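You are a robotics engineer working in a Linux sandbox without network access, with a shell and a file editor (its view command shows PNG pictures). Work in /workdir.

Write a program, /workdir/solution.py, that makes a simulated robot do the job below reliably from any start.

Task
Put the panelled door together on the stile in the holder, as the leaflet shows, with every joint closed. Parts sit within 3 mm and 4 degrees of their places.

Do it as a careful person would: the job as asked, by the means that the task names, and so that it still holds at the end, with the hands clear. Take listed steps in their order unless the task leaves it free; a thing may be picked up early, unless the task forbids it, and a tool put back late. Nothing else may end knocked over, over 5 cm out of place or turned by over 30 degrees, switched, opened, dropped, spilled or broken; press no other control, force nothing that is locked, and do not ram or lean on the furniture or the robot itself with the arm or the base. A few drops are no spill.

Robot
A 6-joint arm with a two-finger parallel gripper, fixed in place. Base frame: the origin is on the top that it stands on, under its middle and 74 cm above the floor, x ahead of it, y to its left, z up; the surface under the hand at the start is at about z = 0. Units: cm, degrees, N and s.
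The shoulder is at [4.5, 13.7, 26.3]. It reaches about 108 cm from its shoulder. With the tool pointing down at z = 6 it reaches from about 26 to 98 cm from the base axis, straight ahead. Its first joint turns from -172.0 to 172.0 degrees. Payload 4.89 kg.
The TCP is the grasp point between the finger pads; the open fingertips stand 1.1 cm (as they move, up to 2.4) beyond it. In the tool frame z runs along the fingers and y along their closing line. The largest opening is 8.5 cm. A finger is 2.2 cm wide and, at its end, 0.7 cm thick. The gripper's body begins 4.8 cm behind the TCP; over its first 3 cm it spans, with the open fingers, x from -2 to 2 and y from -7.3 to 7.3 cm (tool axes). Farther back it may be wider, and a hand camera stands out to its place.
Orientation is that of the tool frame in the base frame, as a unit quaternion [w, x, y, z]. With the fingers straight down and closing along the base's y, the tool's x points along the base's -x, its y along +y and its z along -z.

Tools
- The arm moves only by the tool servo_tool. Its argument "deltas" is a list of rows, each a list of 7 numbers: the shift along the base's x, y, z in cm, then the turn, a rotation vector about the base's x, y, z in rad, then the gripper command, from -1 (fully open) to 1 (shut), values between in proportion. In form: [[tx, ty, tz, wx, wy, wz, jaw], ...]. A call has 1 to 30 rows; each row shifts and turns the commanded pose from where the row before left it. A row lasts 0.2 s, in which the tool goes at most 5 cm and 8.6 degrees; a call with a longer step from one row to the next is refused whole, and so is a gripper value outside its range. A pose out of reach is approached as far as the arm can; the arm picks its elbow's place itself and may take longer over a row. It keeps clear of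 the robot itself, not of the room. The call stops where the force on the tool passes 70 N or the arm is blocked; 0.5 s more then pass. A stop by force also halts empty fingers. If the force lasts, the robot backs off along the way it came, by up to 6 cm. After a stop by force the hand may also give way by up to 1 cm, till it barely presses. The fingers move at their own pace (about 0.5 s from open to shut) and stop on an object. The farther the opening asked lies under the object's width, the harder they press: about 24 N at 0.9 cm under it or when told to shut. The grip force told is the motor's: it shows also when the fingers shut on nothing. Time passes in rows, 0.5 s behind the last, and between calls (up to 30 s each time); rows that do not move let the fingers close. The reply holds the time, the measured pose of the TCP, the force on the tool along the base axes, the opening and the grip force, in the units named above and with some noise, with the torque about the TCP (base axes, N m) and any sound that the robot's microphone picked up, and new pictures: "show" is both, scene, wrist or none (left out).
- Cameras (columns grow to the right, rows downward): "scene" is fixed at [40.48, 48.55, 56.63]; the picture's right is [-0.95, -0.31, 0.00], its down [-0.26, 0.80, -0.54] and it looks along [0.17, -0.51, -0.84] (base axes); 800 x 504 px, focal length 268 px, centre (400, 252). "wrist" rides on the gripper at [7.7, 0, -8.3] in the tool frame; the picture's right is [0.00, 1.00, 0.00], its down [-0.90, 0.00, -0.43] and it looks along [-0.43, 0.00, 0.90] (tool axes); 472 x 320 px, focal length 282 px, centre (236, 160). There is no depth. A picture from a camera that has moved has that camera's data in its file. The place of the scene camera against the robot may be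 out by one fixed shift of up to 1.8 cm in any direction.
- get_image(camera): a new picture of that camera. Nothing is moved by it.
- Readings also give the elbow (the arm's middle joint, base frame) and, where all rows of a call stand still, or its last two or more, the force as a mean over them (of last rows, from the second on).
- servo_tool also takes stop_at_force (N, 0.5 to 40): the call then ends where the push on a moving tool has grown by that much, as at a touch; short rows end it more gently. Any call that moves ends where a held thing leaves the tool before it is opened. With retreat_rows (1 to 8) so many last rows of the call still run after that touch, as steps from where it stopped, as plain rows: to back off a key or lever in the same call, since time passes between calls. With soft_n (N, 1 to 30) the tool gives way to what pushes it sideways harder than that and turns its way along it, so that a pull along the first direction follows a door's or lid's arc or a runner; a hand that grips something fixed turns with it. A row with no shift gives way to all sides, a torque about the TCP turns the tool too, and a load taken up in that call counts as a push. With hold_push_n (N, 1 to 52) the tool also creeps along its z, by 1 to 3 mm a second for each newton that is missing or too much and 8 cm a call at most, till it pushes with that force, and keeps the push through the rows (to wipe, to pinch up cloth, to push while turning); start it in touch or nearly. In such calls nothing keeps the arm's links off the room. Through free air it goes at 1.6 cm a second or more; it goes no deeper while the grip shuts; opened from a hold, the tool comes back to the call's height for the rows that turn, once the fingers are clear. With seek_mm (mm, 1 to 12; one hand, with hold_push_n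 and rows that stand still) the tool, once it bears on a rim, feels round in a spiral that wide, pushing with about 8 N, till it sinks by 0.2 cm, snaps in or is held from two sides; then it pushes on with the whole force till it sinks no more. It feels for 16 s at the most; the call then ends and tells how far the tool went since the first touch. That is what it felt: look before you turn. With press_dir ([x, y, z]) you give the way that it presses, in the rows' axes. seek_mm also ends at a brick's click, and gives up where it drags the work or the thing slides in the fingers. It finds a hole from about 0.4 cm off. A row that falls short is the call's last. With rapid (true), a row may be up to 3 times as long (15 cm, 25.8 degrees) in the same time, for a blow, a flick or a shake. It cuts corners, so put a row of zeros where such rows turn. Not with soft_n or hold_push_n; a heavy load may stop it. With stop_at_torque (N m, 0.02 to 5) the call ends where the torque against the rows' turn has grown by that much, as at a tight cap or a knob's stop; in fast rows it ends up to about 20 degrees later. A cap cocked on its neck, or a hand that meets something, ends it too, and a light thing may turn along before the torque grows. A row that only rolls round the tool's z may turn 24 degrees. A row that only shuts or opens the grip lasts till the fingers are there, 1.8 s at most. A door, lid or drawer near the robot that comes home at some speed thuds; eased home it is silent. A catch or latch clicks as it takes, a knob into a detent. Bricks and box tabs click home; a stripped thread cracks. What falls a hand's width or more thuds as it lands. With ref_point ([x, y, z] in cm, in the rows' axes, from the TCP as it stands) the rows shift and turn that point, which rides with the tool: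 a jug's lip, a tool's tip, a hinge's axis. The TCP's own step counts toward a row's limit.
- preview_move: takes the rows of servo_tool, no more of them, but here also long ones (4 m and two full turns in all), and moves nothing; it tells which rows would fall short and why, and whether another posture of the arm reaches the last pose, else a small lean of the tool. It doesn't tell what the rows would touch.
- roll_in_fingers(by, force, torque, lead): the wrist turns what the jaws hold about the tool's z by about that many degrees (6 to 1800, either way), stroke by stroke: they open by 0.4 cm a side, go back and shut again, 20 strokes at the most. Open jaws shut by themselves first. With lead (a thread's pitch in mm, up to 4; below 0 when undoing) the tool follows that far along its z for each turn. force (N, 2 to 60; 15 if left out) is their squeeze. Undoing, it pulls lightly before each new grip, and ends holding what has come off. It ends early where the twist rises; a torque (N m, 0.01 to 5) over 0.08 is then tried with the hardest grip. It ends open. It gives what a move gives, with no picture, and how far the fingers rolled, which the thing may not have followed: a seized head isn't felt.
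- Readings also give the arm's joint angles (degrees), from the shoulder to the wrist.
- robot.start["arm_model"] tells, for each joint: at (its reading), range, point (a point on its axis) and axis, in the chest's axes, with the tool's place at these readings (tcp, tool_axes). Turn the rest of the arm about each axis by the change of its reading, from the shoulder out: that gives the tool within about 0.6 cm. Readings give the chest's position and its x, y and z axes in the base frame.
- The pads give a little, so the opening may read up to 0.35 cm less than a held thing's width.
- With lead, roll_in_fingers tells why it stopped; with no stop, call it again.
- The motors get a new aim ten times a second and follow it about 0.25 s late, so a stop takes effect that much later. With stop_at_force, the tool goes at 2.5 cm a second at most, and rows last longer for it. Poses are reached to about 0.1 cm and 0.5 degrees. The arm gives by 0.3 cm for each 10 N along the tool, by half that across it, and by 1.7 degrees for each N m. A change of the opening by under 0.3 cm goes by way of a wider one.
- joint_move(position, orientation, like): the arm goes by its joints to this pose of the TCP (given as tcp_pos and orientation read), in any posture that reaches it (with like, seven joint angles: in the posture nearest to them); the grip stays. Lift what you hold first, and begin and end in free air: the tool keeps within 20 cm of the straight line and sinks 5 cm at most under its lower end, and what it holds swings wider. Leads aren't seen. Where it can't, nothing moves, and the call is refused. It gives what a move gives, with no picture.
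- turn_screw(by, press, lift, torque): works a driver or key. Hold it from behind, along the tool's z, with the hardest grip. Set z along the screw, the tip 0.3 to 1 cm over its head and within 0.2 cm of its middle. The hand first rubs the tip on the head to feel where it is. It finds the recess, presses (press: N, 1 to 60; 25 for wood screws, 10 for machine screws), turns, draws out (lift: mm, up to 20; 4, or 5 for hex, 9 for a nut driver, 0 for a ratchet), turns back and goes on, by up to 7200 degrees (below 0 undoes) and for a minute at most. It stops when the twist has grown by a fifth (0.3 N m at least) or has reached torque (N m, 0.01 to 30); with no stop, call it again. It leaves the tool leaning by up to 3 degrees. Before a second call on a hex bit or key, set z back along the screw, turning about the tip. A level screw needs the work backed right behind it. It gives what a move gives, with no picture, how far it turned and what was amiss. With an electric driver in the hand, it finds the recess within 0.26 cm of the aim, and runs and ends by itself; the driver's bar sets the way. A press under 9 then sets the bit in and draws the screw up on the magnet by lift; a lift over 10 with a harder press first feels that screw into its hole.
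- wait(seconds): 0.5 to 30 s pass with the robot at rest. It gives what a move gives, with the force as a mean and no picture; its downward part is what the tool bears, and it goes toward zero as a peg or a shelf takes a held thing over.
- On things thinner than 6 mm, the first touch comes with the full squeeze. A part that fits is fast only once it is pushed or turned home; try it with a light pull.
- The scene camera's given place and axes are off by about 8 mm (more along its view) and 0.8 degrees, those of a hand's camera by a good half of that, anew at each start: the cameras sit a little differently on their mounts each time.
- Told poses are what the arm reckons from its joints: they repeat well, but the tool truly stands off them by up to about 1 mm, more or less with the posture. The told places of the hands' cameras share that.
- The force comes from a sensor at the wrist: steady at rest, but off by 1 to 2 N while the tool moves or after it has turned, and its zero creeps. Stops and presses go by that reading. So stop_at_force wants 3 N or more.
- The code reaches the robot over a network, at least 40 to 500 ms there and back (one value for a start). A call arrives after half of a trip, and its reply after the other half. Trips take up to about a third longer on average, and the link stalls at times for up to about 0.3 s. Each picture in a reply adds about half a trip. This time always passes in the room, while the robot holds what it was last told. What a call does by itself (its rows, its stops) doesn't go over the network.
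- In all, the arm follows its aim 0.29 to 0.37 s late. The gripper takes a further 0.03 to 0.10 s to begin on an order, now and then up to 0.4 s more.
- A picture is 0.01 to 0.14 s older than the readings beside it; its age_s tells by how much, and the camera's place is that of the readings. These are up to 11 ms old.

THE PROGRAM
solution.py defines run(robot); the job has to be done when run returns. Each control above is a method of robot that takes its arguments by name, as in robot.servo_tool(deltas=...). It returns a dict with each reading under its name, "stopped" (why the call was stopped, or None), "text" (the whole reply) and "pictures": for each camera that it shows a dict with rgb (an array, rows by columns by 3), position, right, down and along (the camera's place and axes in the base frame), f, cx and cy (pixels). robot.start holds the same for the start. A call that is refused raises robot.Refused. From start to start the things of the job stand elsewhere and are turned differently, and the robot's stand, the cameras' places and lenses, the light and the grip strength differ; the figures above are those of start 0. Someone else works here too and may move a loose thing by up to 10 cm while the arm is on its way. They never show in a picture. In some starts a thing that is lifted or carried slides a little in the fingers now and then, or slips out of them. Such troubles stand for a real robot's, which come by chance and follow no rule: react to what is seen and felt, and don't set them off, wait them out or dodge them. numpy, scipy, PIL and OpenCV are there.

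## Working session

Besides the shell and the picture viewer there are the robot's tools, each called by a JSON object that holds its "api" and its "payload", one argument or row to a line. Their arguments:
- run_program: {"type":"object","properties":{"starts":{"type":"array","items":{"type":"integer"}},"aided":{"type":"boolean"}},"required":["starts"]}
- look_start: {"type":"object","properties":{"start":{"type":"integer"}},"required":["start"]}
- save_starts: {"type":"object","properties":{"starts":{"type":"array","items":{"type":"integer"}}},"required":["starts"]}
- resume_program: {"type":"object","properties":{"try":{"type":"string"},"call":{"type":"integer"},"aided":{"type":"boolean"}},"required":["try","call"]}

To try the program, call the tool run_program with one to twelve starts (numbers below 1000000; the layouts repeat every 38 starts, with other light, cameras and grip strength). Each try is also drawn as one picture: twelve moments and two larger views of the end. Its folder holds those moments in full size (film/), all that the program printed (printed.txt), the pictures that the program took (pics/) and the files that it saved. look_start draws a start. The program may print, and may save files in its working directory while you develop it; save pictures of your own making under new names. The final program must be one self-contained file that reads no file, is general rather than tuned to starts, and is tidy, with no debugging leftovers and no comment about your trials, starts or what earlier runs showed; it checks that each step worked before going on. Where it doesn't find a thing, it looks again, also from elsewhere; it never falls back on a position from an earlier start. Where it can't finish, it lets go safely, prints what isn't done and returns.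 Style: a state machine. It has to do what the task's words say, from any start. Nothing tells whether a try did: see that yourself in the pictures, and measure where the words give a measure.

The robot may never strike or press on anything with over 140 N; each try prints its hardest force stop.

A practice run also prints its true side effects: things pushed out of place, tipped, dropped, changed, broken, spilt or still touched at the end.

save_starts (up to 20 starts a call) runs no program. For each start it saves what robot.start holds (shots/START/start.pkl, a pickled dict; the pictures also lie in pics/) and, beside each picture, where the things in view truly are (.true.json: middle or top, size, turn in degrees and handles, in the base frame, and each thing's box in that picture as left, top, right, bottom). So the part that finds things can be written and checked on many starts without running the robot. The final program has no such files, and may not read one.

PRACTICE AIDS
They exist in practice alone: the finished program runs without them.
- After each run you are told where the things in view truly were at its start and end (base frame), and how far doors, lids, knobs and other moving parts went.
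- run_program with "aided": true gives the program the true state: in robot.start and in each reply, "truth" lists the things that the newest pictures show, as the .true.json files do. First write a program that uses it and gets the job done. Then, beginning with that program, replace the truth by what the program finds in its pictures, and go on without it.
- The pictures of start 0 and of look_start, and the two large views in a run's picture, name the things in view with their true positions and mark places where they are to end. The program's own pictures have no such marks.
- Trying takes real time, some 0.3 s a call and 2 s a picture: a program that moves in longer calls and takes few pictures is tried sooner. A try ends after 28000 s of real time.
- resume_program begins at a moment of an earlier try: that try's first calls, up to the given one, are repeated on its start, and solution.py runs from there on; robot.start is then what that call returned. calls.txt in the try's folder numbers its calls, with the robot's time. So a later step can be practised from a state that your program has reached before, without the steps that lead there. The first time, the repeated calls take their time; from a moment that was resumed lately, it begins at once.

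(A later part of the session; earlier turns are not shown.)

```bash
cd /workdir && cat src/i_survey.py src/c_kin.py
```

```text
# ---------------------------------------------------------------------------------------------
# Surveying the bench and reading the parts
# ---------------------------------------------------------------------------------------------

PATCHES = [(0, -8), (30, 4), (0, 13), (-30, 4), (44, 18), (44, -8), (14, 26), (-22, 26), (-20, -22), (-44, -14), (-44, 16)]


def corners(x0, x1, y0, y1, z=0.0):
    return [(x, y, z) for x in (x0, x1) for y in (y0, y1)]


def eyes_over(place, heights):
    """Camera places above a point: straight over it first, then more and more to a side."""
    offsets = [np.zeros(3)] + [reach * heading(angle) for reach in (5, 11, 18, 28) for angle in range(0, 360, 60)]
    return [place * [1, 1, 0] + offset + height * UP for offset in offsets for height in heights]


class Surveyor:
    def __init__(self, hand):
        self.hand, self.arm, self.bench = hand, hand.arm, hand.bench

    def find_holder(self):
        """Finds the holder in the scene picture or, failing that, by turning the hand's camera all round."""
        self.hand.slide(shifted(self.arm.aim, max(40 - self.arm.aim[2, 3], 0) * UP), pace=4)
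        lookout = self.arm.aim
        for turn in (None, 0, 65, 130, -65, -130, 180):
            self.bench.holder = None
            if turn is None:
                view = View(self.hand.robot.get_image(camera="scene")["pictures"]["scene"])
            else:
                goal = lookout @ pose(rotation(UP, turn))
                if self.hand.planner().rate(goal)[1][0] < 0:
                    continue
                self.hand.go(goal)
                view = self.hand.picture()
            for score, top in find_rectangles(view, (20, 3.6), HOLDER_TOP, np.zeros(3), 80, count=1, cell=0.5):
                debug("holder", turn, score)
                if score > 0.5 and self.measure_holder(shifted(top, -HOLDER_TOP * UP)):
                    return
        self.bench.holder = None
        raise Trouble("the holder was not found")

    def measure_holder(self, guess):
        """Confirms the holder from above, and measures it and the wrist camera from several sides."""
        bench, views, tools = self.bench, [], []
        bench.set_holder(guess)
        view = self.hand.look(bench.point(*corners(-25, 25, -10, 10)), eyes_over(guess[:3, 3], (42, 48)))
        found = find_rectangles(view, (20, 3.6), HOLDER_TOP, guess[:3, 3], 15, count=1) if view else []
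        if not found or found[0][0] < 0.5:
            return False
        bench.set_holder(shifted(found[0][1], -HOLDER_TOP * UP))
        views, tools = [view], [self.arm.tool]
        first = self.arm.aim
        for roll, lean in ((70, 0), (-70, 0), (0, 25), (30, -15)):
            around = turned(shifted(first, -5 * UP), bench.holder[:3, 0], -lean, bench.holder[:3, 3])
            goals = [turned(around, around[:3, :3] @ CAMERA_IN_TOOL[:3, 2], roll * share, bench.holder[:3, 3])
                     for share in (1, 0.7, -1.8, 0.4)]
            goals = [goal for goal, room in zip(goals, self.hand.planner().rate(goals)[1]) if room > 1.5]
            if goals:
                self.hand.go(goals[0])
                views.append(self.hand.picture())
                tools.append(self.arm.tool)
        for view in views:
            view.camera = view.told
        self.hand.mount, frame = calibrate(views, tools, HOLDER, bench.holder)
        bench.set_holder(frame)
        empty, filled = (fit(views, shape, frame, reaches=(2,))[1] for shape in (EMPTY_HOLDER, FILLED_HOLDER))
        debug("calibrated", len(views), frame[:3, 3], empty, filled, step_between(np.eye(4), self.hand.mount))
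        if filled > empty:
            bench.fitted["first stile"] = Part(STILE, shifted(frame, SEAT * UP))
        return max(empty, filled) > 0.75

    def find_leaflet(self):
        """Looks along the back of the bench for the leaflet, which the arm has to keep off."""
        bench = self.bench
        for x in (22, -22, 0, 40, -40):
            points = bench.point(*corners(x - 24, x + 24, -32, -24), *corners(x - 24, x + 24, -32, -24, 27))
            view = self.hand.look(points, eyes_over(bench.point([0.6 * x, 12, 0])[0], (48, 55)))
            if view:
                behind = bench.holder @ pose(rotation(UP, 180), [x, -24, 0])
                page, score = find_board([(view, 1.0 * paper(view))], [21, 0, 14.85], behind @ LEAFLET_PAGE,
                                         ON_TABLE * [22, 22, 0, 0, 0, 0.5])
                debug("leaflet", page[:3, 3], score)
                if score > 0.45:
                    bench.leaflet = page @ inverse(LEAFLET_PAGE)
                    return

    def survey(self):
        """Looks over the bench patch by patch, till all loose parts are found."""
        bench, views = self.bench, []
        before, bench.loose, bench.surveyed = bench.loose, [], False
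        if bench.rack is not None:
            self.look_in_rack()
        for count, (x, y) in enumerate(PATCHES, 1):
            view = self.hand.look(bench.point(*corners(x - 26, x + 26, y - 14, y + 14)),
                                  eyes_over(bench.point([x * 0.8, max(y, 0), 0])[0], (50, 55)))
            if view:
                views.append(view)
                self.note_lying(view, before)
            if count >= 4:
                self.note_panels(views)
                bench.loose = [part for part in bench.loose if part.shape in PANELS or self.agree(views, part)]
                if not any(bench.missing(shape) for shape in KIT):
                    break
        for shape in filter(bench.missing, LIES):
            self.note([Part(shape, frame, askew=True) for frame in find_leaning(views, shape, bench.solids())])
        debug("parts", *[(part.shape.name, part.place.round(1).tolist()) for part in bench.loose])
        bench.surveyed = True

    def note(self, parts):
        """Adds parts that are still missing, if there is room for them where they seem to be."""
        for part in parts:
            if self.bench.missing(part.shape) and self.bench.gaps(part, [part.pose]).min() > -0.7:
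                self.bench.loose.append(part)

    def note_lying(self, view, before):
        """Adds the lying parts that a picture shows; one that has not moved keeps what was read of it."""
        for shape in filter(self.bench.missing, LIES):
            for frame in find_lying(view, shape, self.bench.solids()):
                frame[2, 3] += self.bench.holder[2, 3]
                core = apply(frame, shape.boxes[0].spheres()[:, :3])
                same = [part for part in before if part.shape is shape and part.boxes[0].distance(core).max() < -0.7]
                self.note(same[:1] or [Part(shape, frame)])

    def agree(self, views, part):
        """Whether all the pictures together bear out a part that was found in one of them."""
        support = fit(views, part.shape, part.pose, reaches=(3, 2), screens=self.bench.solids(part))[1]
        debug("agree", part.shape.name, support)
        return support > 0.6

    def note_panels(self, views):
        """Follows up the walnut colour in the pictures: at first it shows the rack, later a panel that has fallen."""
        bench = self.bench
        if bench.rack is None:
            for place in walnut_places(views, bench.solids(), PANEL_IN_RACK, lambda points: bench.carries(points, (10, 18))):
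                bench.rack = pose(bench.holder[:3, :3], [*place[:2], bench.holder[2, 3]])
                if self.look_in_rack():
                    return
                bench.rack = None
            return
        for shape in filter(bench.missing, PANELS):
            for place in walnut_places(views, bench.solids(), 1, bench.carries):
                frame = find_fallen(views, shape, place, bench.solids())
                if frame is not None:
                    panel = Part(shape, frame, askew=frame[2, 3] > 1.2)
                    panel.pose = frame if panel.askew else bench.resting(panel, panel.place)
                    self.note([panel])

    def look_in_rack(self):
        """Looks down into the rack, where the panels show apart from each other. Returns whether any are there."""
        bench, views = self.bench, []
        bench.loose = [part for part in bench.loose if part.shape in LIES or part.lies_flat or part.askew]
        known = len(bench.loose)
        for asides in ((5, -5), (8, -8)):
            if any(bench.missing(shape) for shape in PANELS):
                views += filter(None, [self.hand.look(apply(bench.rack, corners(-9, 9, -6, 6, 15)),
                                                      eyes_over(apply(bench.rack, aside * EY), (41, 46))) for aside in asides])
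            for shape in filter(bench.missing, PANELS if views else ()):
                frame = find_racked(views, shape, bench.rack, [solid for part in bench.loose[known:] for solid in part.boxes])
                bench.loose += [] if frame is None else [Part(shape, frame)]
        if len(bench.loose) == known + 2:
            bench.rack[:2, 3] = (bench.loose[-1].place + bench.loose[-2].place)[:2] / 2
        return len(bench.loose) > known

    def look_at(self, part, points, eyes):
        """A picture of a part, which must still be where it was; None if the camera cannot get there."""
        view = self.hand.look(apply(part.pose, points), eyes)
        if view is not None:
            self.hand.confirm(part, view)
        return view

    def is_grooved(self, rail, side):
        """Whether an edge of a rail has a groove; None if it cannot be seen."""
        normal, length, screens = side * rail.pose[:3, 0], rail.pose[:3, 2], self.bench.solids(rail)
        if normal[2] < -0.5:
            return None
        points = np.array([2.05 * side * EX + z * UP for z in np.linspace(-4.5, 4.5, 7)])
        low = apply(rail.pose, points) - 0.8 * UP * rail.lies_flat
        for slopes in np.radians([(45, 38), (30, 52)]) * rail.lies_flat:
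            eyes = [rail.place + distance * (np.sin(slope) * normal + np.cos(slope) * UP) + aside * length
                    for slope in slopes for aside in (0, 8, -8) for distance in (21, 17, 26)]
            eyes = [eye for eye in eyes if not any(solid.hides(low, eye).sum() > 2 for solid in screens)]
            view = self.look_at(rail, points * [1, 1, 1.7], eyes)
            grooved = view and shows_groove(view, rail.pose, side * EX, UP, screens)
            if grooved is not None:
                return grooved
        return None

    def read_rails(self):
        """Finds out which edges of the loose rails are grooved, and turns their frames so that +x is one of them."""
        rails = self.bench.loose_of(RAIL)
        edges = [(rail, side) for rail in rails for side in (1, -1)]
        edges.sort(key=lambda edge: (edge[1] * np.dot(edge[0].pose[:3, 0], edge[0].place) > 0, np.linalg.norm(edge[0].place)))
        for rail, side in edges:
            self.deduce_grooves(rails)
            if side not in rail.grooves:
                grooved = self.is_grooved(rail, side)
                if grooved is not None:
                    rail.grooves[side] = grooved
        self.deduce_grooves(rails)
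        for rail in rails:
            if rail.read and not rail.grooves[1]:
                rail.pose, rail.grooves = rail.pose @ HALF_TURN["y"], {1: True, -1: False}
        return rails

    def deduce_grooves(self, rails):
        """Every rail has a groove, and just one of the three has two."""
        plain = sum(False in rail.grooves.values() for rail in rails)
        twin_known = "middle rail" in self.bench.fitted or any(sum(rail.grooves.values()) == 2 for rail in rails)
        for rail in rails:
            if len(rail.grooves) == 1:
                (side, grooved), = rail.grooves.items()
                if not grooved or twin_known or plain == 2:
                    rail.grooves[-side] = not (grooved and twin_known)
            rail.read = len(rail.grooves) == 2

    def read_stile(self, stile):
        """Finds out which way round a stile is, then measures it in a picture that shows both its ends."""
        stile.read = stile.read or self.orient_stile(stile)
        ends = [(x, y, z) for x in (-19, 19) for y in (-1, 1) for z in (-2, 2)]
        self.look_at(stile, ends, eyes_over(stile.place, (31, 36, 44)))

    def orient_stile(self, stile):
        """Turns a stile's frame so that the groove is at +z and the middle mortise at +x. Returns whether it could."""
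        if np.dot(stile.pose[:3, 2], self.bench.holder[:3, 1] + UP) < 0:
            stile.pose = stile.pose @ HALF_TURN["y"]
        for _ in range(1 + stile.lies_flat):
            evidence = 0.0
            for slopes in ((20, 26), (16, 30), (24, 33)):
                length, _, normal = stile.pose[:3, :3].T
                slopes = np.radians(slopes) * stile.lies_flat
                eyes = [stile.place + distance * (np.cos(slope) * normal + np.sin(slope) * UP) + aside * length
                        for slope in slopes for aside in (0, 6, -6, 12, -12) for distance in (24, 20, 30, 38)]
                mouth = apply(stile.pose, [(-5, 0, 2.1), (5, 0, 2.1)])
                eyes = [eye for eye in eyes if not any(s.hides(mouth, eye).any() for s in self.bench.solids(stile))]
                view = self.look_at(stile, [(x, 0, 2) for x in range(-8, 9, 2)], eyes)
                if not (view and shows_groove(view, stile.pose, UP, EX, self.bench.solids(stile))):
                    break
                evidence += mortise_side(view, stile.pose)
                debug("mortise", evidence, stile.pose[:3, 0])
                if abs(evidence) > 0.08:
                    stile.pose = stile.pose if evidence > 0 else stile.pose @ HALF_TURN["z"]
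                    return True
            if stile.lies_flat:
                stile.pose = stile.pose @ HALF_TURN["y"]
        return False


# ---------------------------------------------------------------------------------------------
# The arm's build, and paths that keep it clear
# ---------------------------------------------------------------------------------------------

FULL_GAP = 8.5
STRAIGHT_WRIST = 14
HAND_DOWN = np.diag([-1.0, 1.0, -1.0])
CAMERA_IN_TOOL = pose(axes_from([-0.43, 0, 0.903], EY), [7.7, 0, -8.25])
STAND = [box([0.5, -4, 5], [15, 18.5, 5]), box([4.5, 0, 18], [0, 0, 10.5], 9.2), box([-9.3, -17.5, 50], [0, 0, 50], 4.7)]


def fingertip(gap):
    """How far the fingertips stand beyond the TCP; they swing forward as they close."""
    return np.sqrt(5.75 ** 2 - (gap / 2 - 0.55) ** 2) - 3.3


def hand_spheres(gap):
    """Rows of (x, y, z, radius) in the tool frame that cover the hand and its camera."""
    tip, inner = fingertip(gap), gap / 2
    rows = [(0, 0, -10.5, 4.8), (0, 0, -15, 4.8), (0, 0, -19, 4.7), (0, 0, -23, 4.7), (0, 0, -27.5, 4.7),
            (8.3, 0, -9.5, 3.4), (5, 0, -11.5, 2.2), (-4.5, 0, -12, 2.3)]
    for side in (-1, 1):
        rows += [(x, side * (inner + 0.37), tip - 0.4, 0.4) for x in (-0.7, 0.7)]
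        rows += [(x, side * (inner + 0.7), tip - back, 0.7) for x in (-0.4, 0.4) for back in (1.4, 2.4, 3.4)]
        rows += [(0, side * (inner + 1.7), tip - 5.3, 1.8), (0, side * (inner / 2 + 3.6), tip - 8, 2.0),
                 (0, side * 1.8, -7, 2.7)]
    return np.array(rows, float)


class Kinematics:
    """Closed-form kinematics of the six-joint arm with its elbow up; the fifth joint's sign is its posture."""

    def __init__(self, start):
        model = start["arm_model"]
        base, shoulder, _, elbow, wrist, _, flange = np.array(model["point"], float)
        across, link, along = (unit(model["axis"][i]) for i in (1, 5, 6))
        self.origin = base + start["chest position"]
        self.upper = np.linalg.norm(np.cross(elbow - shoulder, across))
        self.fore = np.linalg.norm(np.cross(wrist - elbow, across))
        self.link = np.dot(wrist - flange, link)
        centre = np.array(model["point"][5]) - self.link * link
        self.offset = np.dot(centre - base, across)
        self.hand = np.dot(np.array(model["tcp"]) - centre, along)
        self.low, self.high = np.delete(np.array(model["range"], float), 2, axis=0).T + [[1.2], [-1.2]]
        self.low[2] = 14

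    def chain(self, joints):
        """For rows of joint angles: tool poses, shoulder axes, elbows, forearm ends and wrist centres."""
        q = np.atleast_2d(joints).T
        swing = rotation(UP, q[0])
        pitch = swing @ rotation(EY, q[1] + q[2] - q[3])
        elbow = self.origin + swing @ rotation(EY, q[1]) @ UP * self.upper
        wrist = elbow + swing @ rotation(EY, q[1] + q[2]) @ UP * self.fore
        centre = wrist + swing @ EY * self.offset + pitch @ EX * self.link
        tools = np.tile(np.eye(4), (q.shape[1], 1, 1))
        tools[:, :3, :3] = pitch @ rotation(EX, 90 - q[4]) @ HAND_DOWN @ rotation(UP, q[5])
        tools[:, :3, 3] = centre + tools[:, :3, 2] * self.hand
        return tools, swing @ EY, elbow, wrist, centre

    def solve(self, tools, posture=1):
        """Rows of joint angles for tool poses; a pose out of reach gives NaN."""
        tools = np.asarray(tools).reshape(-1, 4, 4)
        axes = tools[:, :3, :3]
        centre = tools[:, :3, 3] - axes[:, :, 2] * self.hand - self.origin
        radius = np.maximum(np.hypot(centre[:, 0], centre[:, 1]), self.offset)
        first = np.arctan2(centre[:, 1], centre[:, 0]) - np.arcsin(self.offset / radius)
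        swing = rotation(UP, np.degrees(first))
        along = np.einsum("nji,nj->ni", swing, axes[:, :, 2])
        fifth = posture * np.arccos(np.clip(along[:, 1], -1, 1))
        pitch = np.arctan2(-posture * along[:, 0], -posture * along[:, 2])
        out = np.sqrt(radius ** 2 - self.offset ** 2) - self.link * np.cos(pitch)
        up = centre[:, 2] + self.link * np.sin(pitch)
        cosine = (out ** 2 + up ** 2 - self.upper ** 2 - self.fore ** 2) / (2 * self.upper * self.fore)
        third = np.arccos(np.clip(cosine, -1, 1))
        second = np.arctan2(out, up) - np.arctan2(self.fore * np.sin(third), self.upper + self.fore * np.cos(third))
        unrolled = swing @ rotation(EY, np.degrees(pitch)) @ rotation(EX, 90 - np.degrees(fifth)) @ HAND_DOWN
        roll = unrolled.transpose(0, 2, 1) @ axes
        sixth = np.arctan2(roll[:, 1, 0], roll[:, 0, 0])
        joints = np.degrees(np.c_[first, second, third, second + third - pitch, fifth, sixth])
        joints = (joints - self.low) % 360 + self.low
        joints[(joints > self.high).any(1) | (np.abs(joints[:, 4]) < STRAIGHT_WRIST)] = np.nan
        return joints


class Planner:
    """Clearances and joint paths for one opening of the hand, one load and one set of obstacles."""

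    def __init__(self, kinematics, obstacles, gap, load=()):
        self.kinematics = kinematics
        self.obstacles = obstacles
        self.spheres = np.vstack([hand_spheres(gap)] + [part.spheres() for part in load])

    def clearance(self, joints):
        """The least distance from anything, for rows of joint angles; very low where they are NaN."""
        joints = np.atleast_2d(joints)
        result = np.full(len(joints), -99.0)
        valid = ~np.isnan(joints[:, 0])
        if not valid.any():
            return result
        tools, across, elbow, wrist, centre = self.kinematics.chain(joints[valid])
        origin, offset = self.kinematics.origin, across * self.kinematics.offset
        hand = np.einsum("nij,kj->nki", tools[:, :3, :3], self.spheres[:, :3]) + tools[:, None, :3, 3]
        link = centre - wrist - offset
        knuckles = np.stack([wrist + offset * t for t in (-0.17, 0.15, 0.55)]
                            + [wrist + offset + link * t for t in (-0.23, 0.15, 0.55)], 1)
        forearm = np.stack([elbow + (wrist - elbow) * t for t in np.linspace(0, 0.88, 8)], 1)
        upper = np.stack([origin + offset + (elbow - origin) * t for t in np.linspace(0, 1, 9)], 1)
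        ends = np.concatenate([hand, knuckles], 1)
        end_radii = np.r_[self.spheres[:, 3], np.full(6, 4.7)]
        points = np.concatenate([ends, forearm, upper[:, 3:]], 1)
        radii = np.r_[end_radii, 8, np.full(7, 5.0), np.full(6, 7.5)]
        gaps = [(thing.distance(points) - radii).min(1) for thing in self.obstacles]
        gaps += [(thing.distance(ends) - end_radii).min(1) for thing in STAND]
        gaps.append((STAND[2].distance(np.concatenate([forearm, upper], 1)) - 7).min(1))
        for link, radius, count in ((upper, 8.9, ends.shape[1]), (forearm, 6.5, hand.shape[1])):
            apart = np.linalg.norm(ends[:, :count, None] - link[:, None], axis=-1).min(2)
            gaps.append((apart - end_radii[:count] - radius).min(1))
        gaps.append(np.einsum("ni,ni->n", centre - origin, np.cross(across, UP)) - 5)
        result[valid] = np.min(gaps, axis=0)
        return result

    def rate(self, tools, posture=1):
        """Joint angles and clearances for tool poses."""
        joints = self.kinematics.solve(tools, posture)
        return joints, self.clearance(joints)

    def rate_strokes(self, tools, strokes, posture=1):
        """Like rate, with the least clearance on straight moves from each pose; tries the other posture if need be."""
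        joints, least = self.rate(tools, posture)
        strokes = [np.broadcast_to(stroke, (len(tools), 3)) for stroke in strokes]
        for stroke in strokes:
            before = joints
            for share in (0.2, 0.5, 1.0):
                moved = tools.copy()
                moved[:, :3, 3] += share * stroke
                after = self.kinematics.solve(moved, posture)
                after[(least < -1) | (np.abs(after - before).max(1) > 45)] = np.nan
                before, least = after, np.minimum(least, self.clearance(after))
        tight = least < 0
        if posture > 0 and tight.any():
            joints[tight], least[tight] = self.rate_strokes(tools[tight], [stroke[tight] for stroke in strokes], -1)
        return joints, least

    def path(self, start, goal, margin=2.0):
        """Joint waypoints from start to goal, or None. Near its ends the path may be as tight as they are."""
        tight = np.minimum(self.clearance([start, goal]) - 0.3, margin)

        def free(a, b):
            joints = np.linspace(a, b, 3 + int(np.abs(b - a).max() / 2))
            needed = np.min([room + 0.04 * np.abs(joints - end).max(1) for room, end in zip(tight, (start, goal))], 0)
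            return (self.clearance(joints) >= np.minimum(needed, margin)).all()

        def raised(end):
            tool = self.kinematics.chain(end)[0][0]
            lifts = self.kinematics.solve([shifted(tool, UP * height) for height in (6, 14, 24)], np.sign(end[4]))
            return [end] + [lift for lift in lifts if np.abs(lift - end).max() < 90 and free(end, lift)]

        if free(start, goal):
            return [start, goal]
        pairs = list(itertools.product(raised(start), raised(goal)))
        random = np.random.default_rng(0)
        vias = start + (goal - start) * random.random((400, 6)) + random.normal(0, 20, (400, 6))
        vias = np.clip(vias, self.kinematics.low, self.kinematics.high)
        vias = vias[(self.clearance(vias) > margin) & (np.abs(vias[:, 4]) > STRAIGHT_WRIST)]
        routes = [[start, a, b, goal] for a, b in pairs]
        routes += [[start, a, via, b, goal] for via, (a, b) in zip(vias, itertools.cycle(pairs))]
        routes.sort(key=lambda route: travel(route[:-1], route[1:]).sum())
        for route in routes:
            if all(free(a, b) for a, b in zip(route[1:-2], route[2:-1])):
                return route
        return None


def strain(joints):
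    """A cost for rows of joint angles: the unusual posture and wrist joints near their ends count."""
    fifth, sixth = np.abs(joints[:, 4:]).T
    return 6 * (joints[:, 4] < 0) + np.maximum(fifth - 155, 0) / 3 + np.maximum(sixth - 165, 0)


def travel(a, b):
    """A measure of the way between joint angles, in which the large joints count most."""
    return np.linalg.norm((np.asarray(b) - a) * [1, 1, 0.8, 0.5, 0.5, 0.25], axis=-1)
```

```bash
cd /workdir && cat src/j_join.py dev/dbg.py dev/rec.py
```

```text
# ---------------------------------------------------------------------------------------------
# Making the joints, by touch
# ---------------------------------------------------------------------------------------------

TENON = 2.0
SLOT_DEPTH = HOLDER_TOP + 2 - SEAT
SLIDE = 2.0  # room left for a part that has slid in the fingers
CREEP, BACK_OFF = 0.12, 4


class Joiner:
    """Brings the held part into its place, the goal."""

    def __init__(self, hand, goal, posture=1):
        self.hand, self.arm, self.goal, self.posture = hand, hand.arm, goal, posture
        self.along, self.through = hand.bench.holder[:3, :2].T

    @property
    def height(self):
        return self.arm.tool[2, 3]

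    @property
    def beyond(self):
        """The direction through the door in which the fingers point."""
        return np.copysign(1, np.dot(self.hand.tool_for(self.goal)[:3, 2], self.through)) * self.through

    @property
    def outward(self):
        """The direction along the door that leads from its middle to the goal."""
        return np.copysign(1, np.dot(self.goal[:3, 3] - self.hand.bench.holder[:3, 3], self.along)) * self.along

    def hover(self, frame):
        self.hand.go(self.hand.tool_for(shifted(frame, UP)), self.posture)
        self.hand.settle(self.hand.tool_for(frame))
        debug_join(self, "hover", 0)

    def gauge(self, axis, torque, force):
        """A function that gives the upward force and the torque about an axis, as shares of these limits."""
        return lambda: np.array([self.arm.force[2] / force, np.dot(self.arm.torque, axis) / torque])

    def small_steps(self, *ends):
        """Tool poses from here through the ends, between which no point of the part moves far."""
        way, points = [self.arm.aim], self.hand.held.shape.at(self.hand.hold)[0].spheres()[:, :3]
        for start, end in zip([self.arm.aim, *ends], ends):
            count = 1 + int(np.linalg.norm(apply(end, points) - apply(start, points), axis=1).max() / CREEP)
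            way += [stepped(start, step_between(start, end) * (n + 1) / count) for n in range(count)]
        return way

    def advance(self, way, gauge):
        """Goes through tool poses till the load jumps. Returns the index of that pose, or 0 if the way was free."""
        loads = []
        for index, step in enumerate(way):
            self.hand.slide(step, rest=3)
            loads.append(gauge())
            force, torque = loads[-1] - np.mean(loads[-6:-2] or loads[:1], axis=0)
            debug_gauge(self, index, force, torque)
            if force > 1 or abs(torque) > 1:
                return index
        return 0

    def creep(self, shift, gauge):
        """Shifts the part till it bears on something, and goes one step back. Returns whether it met something."""
        way = self.small_steps(shifted(self.arm.aim, shift))
        index = self.advance(way, gauge)
        self.hand.slide(way[index - 1])
        debug_join(self, "crept", index)
        return index > 0

    def feel_in(self, ends, offsets, gauge):
        """Moves the part on; wherever it bears on something, it backs off and tries the offsets in turn."""
        way, tried = self.small_steps(*ends), 0
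        while tried < len(offsets):
            steps = [offsets[tried] @ step for step in way]
            index = self.advance(steps, gauge)
            if not index:
                debug_join(self, "felt in", tried)
                return
            got_further = tried > 0 and index > BACK_OFF + 2
            back = max(index - BACK_OFF, 0) if got_further or not tried else 0
            self.hand.slide(steps[back], rest=1)
            way, tried = (steps[back:], 1) if got_further else (way[back:], tried + 1)
        raise Trouble(f"the {self.hand.held.shape.name} does not find its way in")

    def rub(self, stride, count, dither):
        """Moves on stride by stride under a light push, to and fro against sticking. Returns how far the part dropped."""
        base, top = self.arm.aim, self.height
        for _ in range(count + 3):
            before, caught = self.height, top - self.height > 0.15
            self.arm.aim = base = shifted(base, (self.height - base[2, 3]) * UP)
            rows = [shifted(base, (not caught) * stride * n / 8 + dither * np.sin(n * np.pi / 4)) for n in range(1, 9)]
            self.hand.check(self.arm.send(rows, hold_push_n=4, press_dir=[0, 0, -1]))
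            base = rows[-1]
            if caught and before - self.height < 0.05:
                break
        debug_join(self, "rub", _)
        self.arm.relax()
        return top - self.height

    def seat(self):
        """Pushes the part down as far as it goes, giving way to the joint wherever it binds."""
        for _ in range(6):
            before = self.height
            self.hand.touch(-4 * UP, 9, pace=0.2)
            self.arm.relax()
            if before - self.height < 0.05:
                break
        debug_join(self, "seat", _)

    def first_stile(self):
        """One end goes in first, wiped across the slot till it drops; the rest follows like a scissor blade."""
        hand, foot = self.hand, self.goal[:3, 3] + 17.5 * self.along - 2 * UP
        tilted = shifted(turned(self.goal, self.through, 4.5, foot), 0.6 * self.through - SLIDE * self.along)
        self.hover(shifted(tilted, (SLOT_DEPTH + SLIDE) * UP))
        if not self.creep(-(SLIDE + 1) * UP, self.gauge(self.through, 7, 1.8)):
            raise Trouble("the stile does not meet the holder")
        start = shifted(self.arm.aim, -0.6 * self.through)
        turns = [self.arm.aim] + [shifted(start, 0.35 * (-1) ** n * (n < 6) * self.through - 0.12 * n * UP) for n in range(7)]
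        hand.check(self.arm.send([row for a, b in zip(turns, turns[1:]) for row in between(a, b, 0.1)]))
        hand.shift(-0.5 * UP, pace=CREEP)
        debug_join(self, "wiped", 0)
        if not hand.touch(2 * SLIDE * self.along, 8, pace=0.1):
            raise Trouble("the stile's end does not drop into the holder")
        debug_join(self, "wall", 0)
        hand.slide(turned(shifted(self.arm.aim, 0.08 * self.along), self.through, -4.5, foot + 0.6 * UP), pace=0.06)
        debug_join(self, "level", 0)
        self.seat()
        hand.release()

    def rail(self):
        """The tenon is set on a lip of the stile, rubbed across it into the groove, and along that into the mortise."""
        hand, beyond, inward = self.hand, self.beyond, -self.outward
        self.hover(shifted(self.goal, (TENON + 1.5) * UP + 0.6 * inward + 0.55 * beyond))
        above = self.arm.aim
        for tried in range(3):
            if hand.touch(-2.1 * UP, 3) and self.height > above[2, 3] - 1.85:
                break
            hand.slide(shifted(above, -0.6 * tried * beyond))
            hand.shift(-0.6 * beyond)
        lip = self.height
        if not 0.4 < self.rub(-0.08 * beyond, 20, 0.25 * inward) < 1.3:
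            raise Trouble("the rail does not find the groove")
        self.rub(-0.15 * inward, 7, 0.1 * inward)
        self.seat()
        if lip - self.height < TENON - 0.6:
            raise Trouble("the rail does not find the mortise")
        hand.release()

    def panel(self):
        """The panel passes between the rails' upper tenons and finds their grooves, one corner after the other."""
        hand, arm, outward = self.hand, self.arm, self.outward
        width, slope = 2 * hand.held.shape.boxes[0].half[0], np.cross(UP, outward)
        self.hover(shifted(self.goal, (12 + GROOVE_DEPTH + TENON + SLIDE) * UP))
        gauge = self.gauge(slope, 25, 1.6)
        self.feel_in([shifted(arm.aim, -(SLIDE + 0.5) * UP)], [pose(place=x * outward) for x in to_and_fro(0.25, 7)], gauge)
        inner_corner = self.goal[:3, 3] - width / 2 * outward + 7.5 * UP
        tilted = shifted(turned(arm.aim, slope, np.degrees(0.75 / width), inner_corner), 0.15 * outward)
        upright = shifted(arm.aim, -(TENON + 0.75) * UP)
        offsets = [pose(place=y * self.through) for y in to_and_fro(0.13, 4)]
        offsets += [turned(np.eye(4), UP, np.degrees(y / width), self.goal[:3, 3]) for y in to_and_fro(0.15, 5)]
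        self.feel_in([tilted, shifted(tilted, -(TENON + 0.1) * UP)], offsets, gauge)
        hand.slide(upright, pace=0.1)
        self.seat()
        hand.release(7)

    def closing_stile(self):
        """The groove is hung on the tenons one after the other, as deep as the finger under the stile allows."""
        hand, arm, beyond = self.hand, self.arm, self.beyond
        outward, slope = self.goal[:3, 0], np.cross(UP, self.goal[:3, 0])
        first, middle = apply(self.goal, [(END_MORTISE, 0, 0), (MIDDLE_MORTISE, 0, 0)])
        tilted = turned(shifted(self.goal, TENON * UP + SLIDE * outward), slope, 4.4, first)
        self.hover(shifted(tilted, 0.6 * UP - 0.75 * beyond))
        on_first = self.gauge(unit(np.cross(UP, first - arm.sensor)), 20, 4)
        if not self.creep(-1.1 * UP, on_first):
            hand.shift(0.5 * UP)
        hand.shift(0.25 * UP)
        self.feel_in([shifted(arm.aim, -0.65 * UP)], [pose(place=0.14 * n * beyond) for n in range(13)], on_first)
        on_floor = self.creep(-0.9 * UP, on_first)
        hand.shift(0.15 * UP)
        if not (on_floor and self.creep(-(2 * SLIDE + 0.5) * outward, self.gauge(UP, 18, 4))):
            raise Trouble("the first tenon is not in the stile's groove")
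        twists = [turned(np.eye(4), UP, twist, first) for twist in to_and_fro(0.6, 4)]
        self.feel_in([turned(arm.aim, slope, -2.4, first)], twists, self.gauge(level(first - arm.sensor), 14, 4))
        hand.shift(0.1 * UP)
        twists = [turned(np.eye(4), UP, twist, (first + middle) / 2) for twist in to_and_fro(0.35, 6)]
        self.feel_in([turned(arm.aim, slope, -2, first)], twists, self.gauge(arm.tool[:3, 2], 14, 8))
        hand.held = None
        arm.set_gap(hand.held_gap + 0.5)
        hand.shift(0.2 * UP, rest=4)
        hand.shift(-3.5 * beyond, pace=0.15)
        hand.slide(arm.aim @ pose(place=-3 * UP))

    def press(self, shape, x, start=4):
        """Presses on the top of the set part with shut fingertips. Returns how far it stands above its place there."""
        hand, arm = self.hand, self.arm
        top = apply(self.goal, x * EX) + max(part.half[2] for part in shape.boxes) * UP
        leans, sides = np.array(list(itertools.product(to_and_fro(15, 3), (1, -1)))).T
        tools = np.array([pressing(top + start * UP, UP, side * self.along, lean, 0) for lean, side in zip(leans, sides)])
        arm.open_to(0)
        joints, room = hand.planner().rate_strokes(tools, [(2 - start) * UP])
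        cost = np.where(room < 0, np.inf, np.abs(leans) / 4 + travel(arm.joints, joints) / 60 + strain(joints))
        if np.isinf(cost.min()):
            raise Trouble(f"the top of the {shape.name} is out of reach")
        above = tools[cost.argmin()]
        hand.go(above, np.sign(joints[cost.argmin(), 4]))
        hand.settle(above)
        hand.touch(-(start + 1.5) * UP, 15, pace=0.2)
        excess = self.height - above[2, 3] + start
        debug("press", x, excess, leans[cost.argmin()])
        hand.slide(above)
        return excess

    def work_home(self, excess, depth, way):
        """After a press that left the part standing high: grips it from there and rubs it into its joints."""
        hand, arm = self.hand, self.arm
        above = arm.aim
        arm.open_to(4.5)
        hand.shift((excess - depth - 4) * UP, pace=0.3, stop_at_force=6)
        arm.open_to(2.2)
        arm.open_to(0)
        lifted, resting = shifted(arm.aim, 0.3 * UP), self.height
        for shift in to_and_fro(0.1, 3):
            eased_off = shifted(lifted, (0.3 + shift) * way)
            hand.slide(shifted(arm.aim, (lifted[2, 3] - arm.aim[2, 3]) * UP))
            hand.check(arm.send([shifted(eased_off, 0.2 * np.sin(n * np.pi / 3) * np.cross(UP, way)) for n in range(19)]))
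            hand.touch(-0.9 * UP, 4)
            debug("  g probe", shift, resting - self.height)
            if resting - self.height > 0.3:
                break
        self.seat()
        arm.open_to(3.2)
        hand.slide(above, pace=1.0)



_L=[]; _R=[None]
def debug(*a):
    f=lambda v: str(np.round(np.asarray(v,float),2).tolist()).replace(', ',',').replace('-0.0,','0,').replace('0.0,','0,') if isinstance(v,(np.ndarray,float,np.floating)) else v
    _L.append(f"[{_R[0].n if _R[0] else 0}] "+' '.join(str(f(v)) for v in a))
    if _R[0] is None: print(_L[-1])
def _near(hand):
    T=_R[0].truth; c=hand.carried[:3,3]
    return min(T,key=lambda t:np.linalg.norm(c-t['centre'])) if T else None
def debug_truth(hand):
    t=_near(hand)
    if t: debug('  true-mine(tool)',(t['centre']-hand.carried[:3,3])@hand.arm.tool[:3,:3],t['yaw'],t['tilt'])
def debug_join(j,tag,v):
    e=step_between(j.goal,j.hand.carried); R=j.hand.bench.holder[:3,:3]; t=_near(j.hand)
    debug(tag,v,'off',e[:3]@R,np.degrees(e[3:])@R,*(['true',(t['centre']-j.goal[:3,3])@R,t['tilt']] if t else []))
_SNAP={}
def _snap(job):
    b=job.bench; P=lambda p:(p.shape.name,{k:v for k,v in vars(p).items() if k!='shape'})
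    return copy.deepcopy(dict(b={k:v for k,v in vars(b).items() if k not in ('loose','fitted')},loose=[P(p) for p in b.loose],fitted={k:P(p) for k,p in b.fitted.items()},mount=job.hand.mount,jaw=job.hand.arm.jaw,checked=job.checked,origins=job.origins))
def _restore(job,d):
    S={s.name:s for s in (RAIL,STILE,LONG_PANEL,SHORT_PANEL)}; P=lambda p:Part(S[p[0]],**p[1]); b=job.bench
    vars(b).update(d['b']); b.loose=[P(p) for p in d['loose']]; b.fitted={k:P(p) for k,p in d['fitted'].items()}; job.hand.mount=d['mount']; job.hand.arm.jaw=d['jaw']; job.checked=d.get('checked',set(b.fitted)); job.origins=d.get('origins',{})
def debug_state(job,state):
    if not job.hand.held: _SNAP[_R[0].n]=_snap(job)
    _R[0].job=job; _R[0].tag=state.__name__+' '+(job.step.name if job.step else ''); 
    debug('==',_R[0].tag,*([job.plan.cost,job.plan.taking,job.plan.setting,(job.plan.goal@job.plan.grasp.pose)[:3,2]@job.bench.holder[:3,:3]] if state.__name__=='take' else []))
def debug_where(name):
    debug('  truth',*[(t['name'][:5],t['centre'],t['yaw'],t['tilt']) for t in _R[0].truth or [] if name in t['name'] and t['centre'][2]<10])
def _finish(robot):
    robot.save(); _pk.dump(_SNAP,open('snap.pkl','wb')); open('debug.txt','w').write('\n'.join(_L)+'\n')

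_RESUME=None; _AT='choose'
def _begin(robot):
    robot=_R[0]=_Rec(robot); job=Job(robot); robot.job=job
    if _RESUME:
        import base64; _restore(job,_pk.loads(base64.b64decode(_RESUME))); job.find_holder=getattr(job,_AT)
    return robot,job

def debug_gauge(j,i,f,t):
    R=j.hand.bench.holder[:3,:3]; e=step_between(j.goal,j.hand.carried)
    debug('  g',int(f>1 or abs(t)>1),i,round(f,1),round(t,1),e[:3]@R,np.degrees(e[3:])@R)

import pickle as _pk, time as _time
class _Rec:
    def __init__(s, robot):
        s._r = robot; s.start = robot.start; s.Refused = robot.Refused; s.log = []; s.n = 0; s.tag=''; s.trace=[]; s.job=None; s.truth=robot.start.get('truth'); s.last=robot.start
    def __getattr__(s, name):
        f = getattr(s._r, name)
        def call(**k):
            r = f(**k); s.n += 1; s.truth=r.get('truth'); h=s.job.hand if s.job else None
            for cam, pic in (r.get('pictures') or {}).items():
                s.log.append(dict(n=s.n, tag=s.tag, cam=cam, pic=pic, truth=r.get('truth'), last={a:b for a,b in s.last.items() if a!='pictures'},
                    **(dict(mount=h.mount,hold=h.hold.copy(),held=h.held and h.held.shape.name,holder=h.bench.holder,door=h.bench.door,part=s.job.part and s.job.part.pose.copy()) if h else {})))
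            if 'tcp_pos' in r:
                s.last = {a: b for a, b in r.items() if a not in ('pictures', 'truth')}
                extra=[l.replace('the force on the tool changed by as much as was asked','force').split('; the commanded')[0] for l in r['text'].split('\n') if not l.startswith(('clock','tcp_pos','orientation','wrist_force','moment','finger_gap','gripper_force','joint','elbow','chest','mean force'))]
                tr=''
                if h and h.held and s.truth:
                    T=pose(Rotation.from_quat(np.roll(r["orientation"],-1)).as_matrix(),r["tcp_pos"]); c=(T@h.hold)[:3,3]
                    t=min(s.truth,key=lambda t:np.linalg.norm(c-t['centre'])); tr=f"true-mine(tool)={((t['centre']-c)@T[:3,:3]).round(2).tolist()} y{t['yaw']} t{t['tilt']} z{t['foot_top_z']}"
                s.trace.append(f"{s.n} t={r.get('clock')} {name[:5]} {len(k.get('deltas',[]))} {[b for a,b in k.items() if a not in ('deltas','position','orientation','like')]} p={r['tcp_pos']} F={r.get('wrist_force')} M={r.get('moment')} g={r['finger_gap']}/{r['gripper_force']} {extra or ''} {tr}".replace(', ',','))
                if any('heard' in e or 'left' in e for e in extra): debug('EVENT',extra)
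            else: s.trace.append(f"{s.n} {name} {k}")
            return r
        return call
    def save(s):
        _pk.dump(dict(start=s.start, log=s.log), open('log.pkl', 'wb')); open('trace.txt','w').write('\n'.join(s.trace)+'\n')
```

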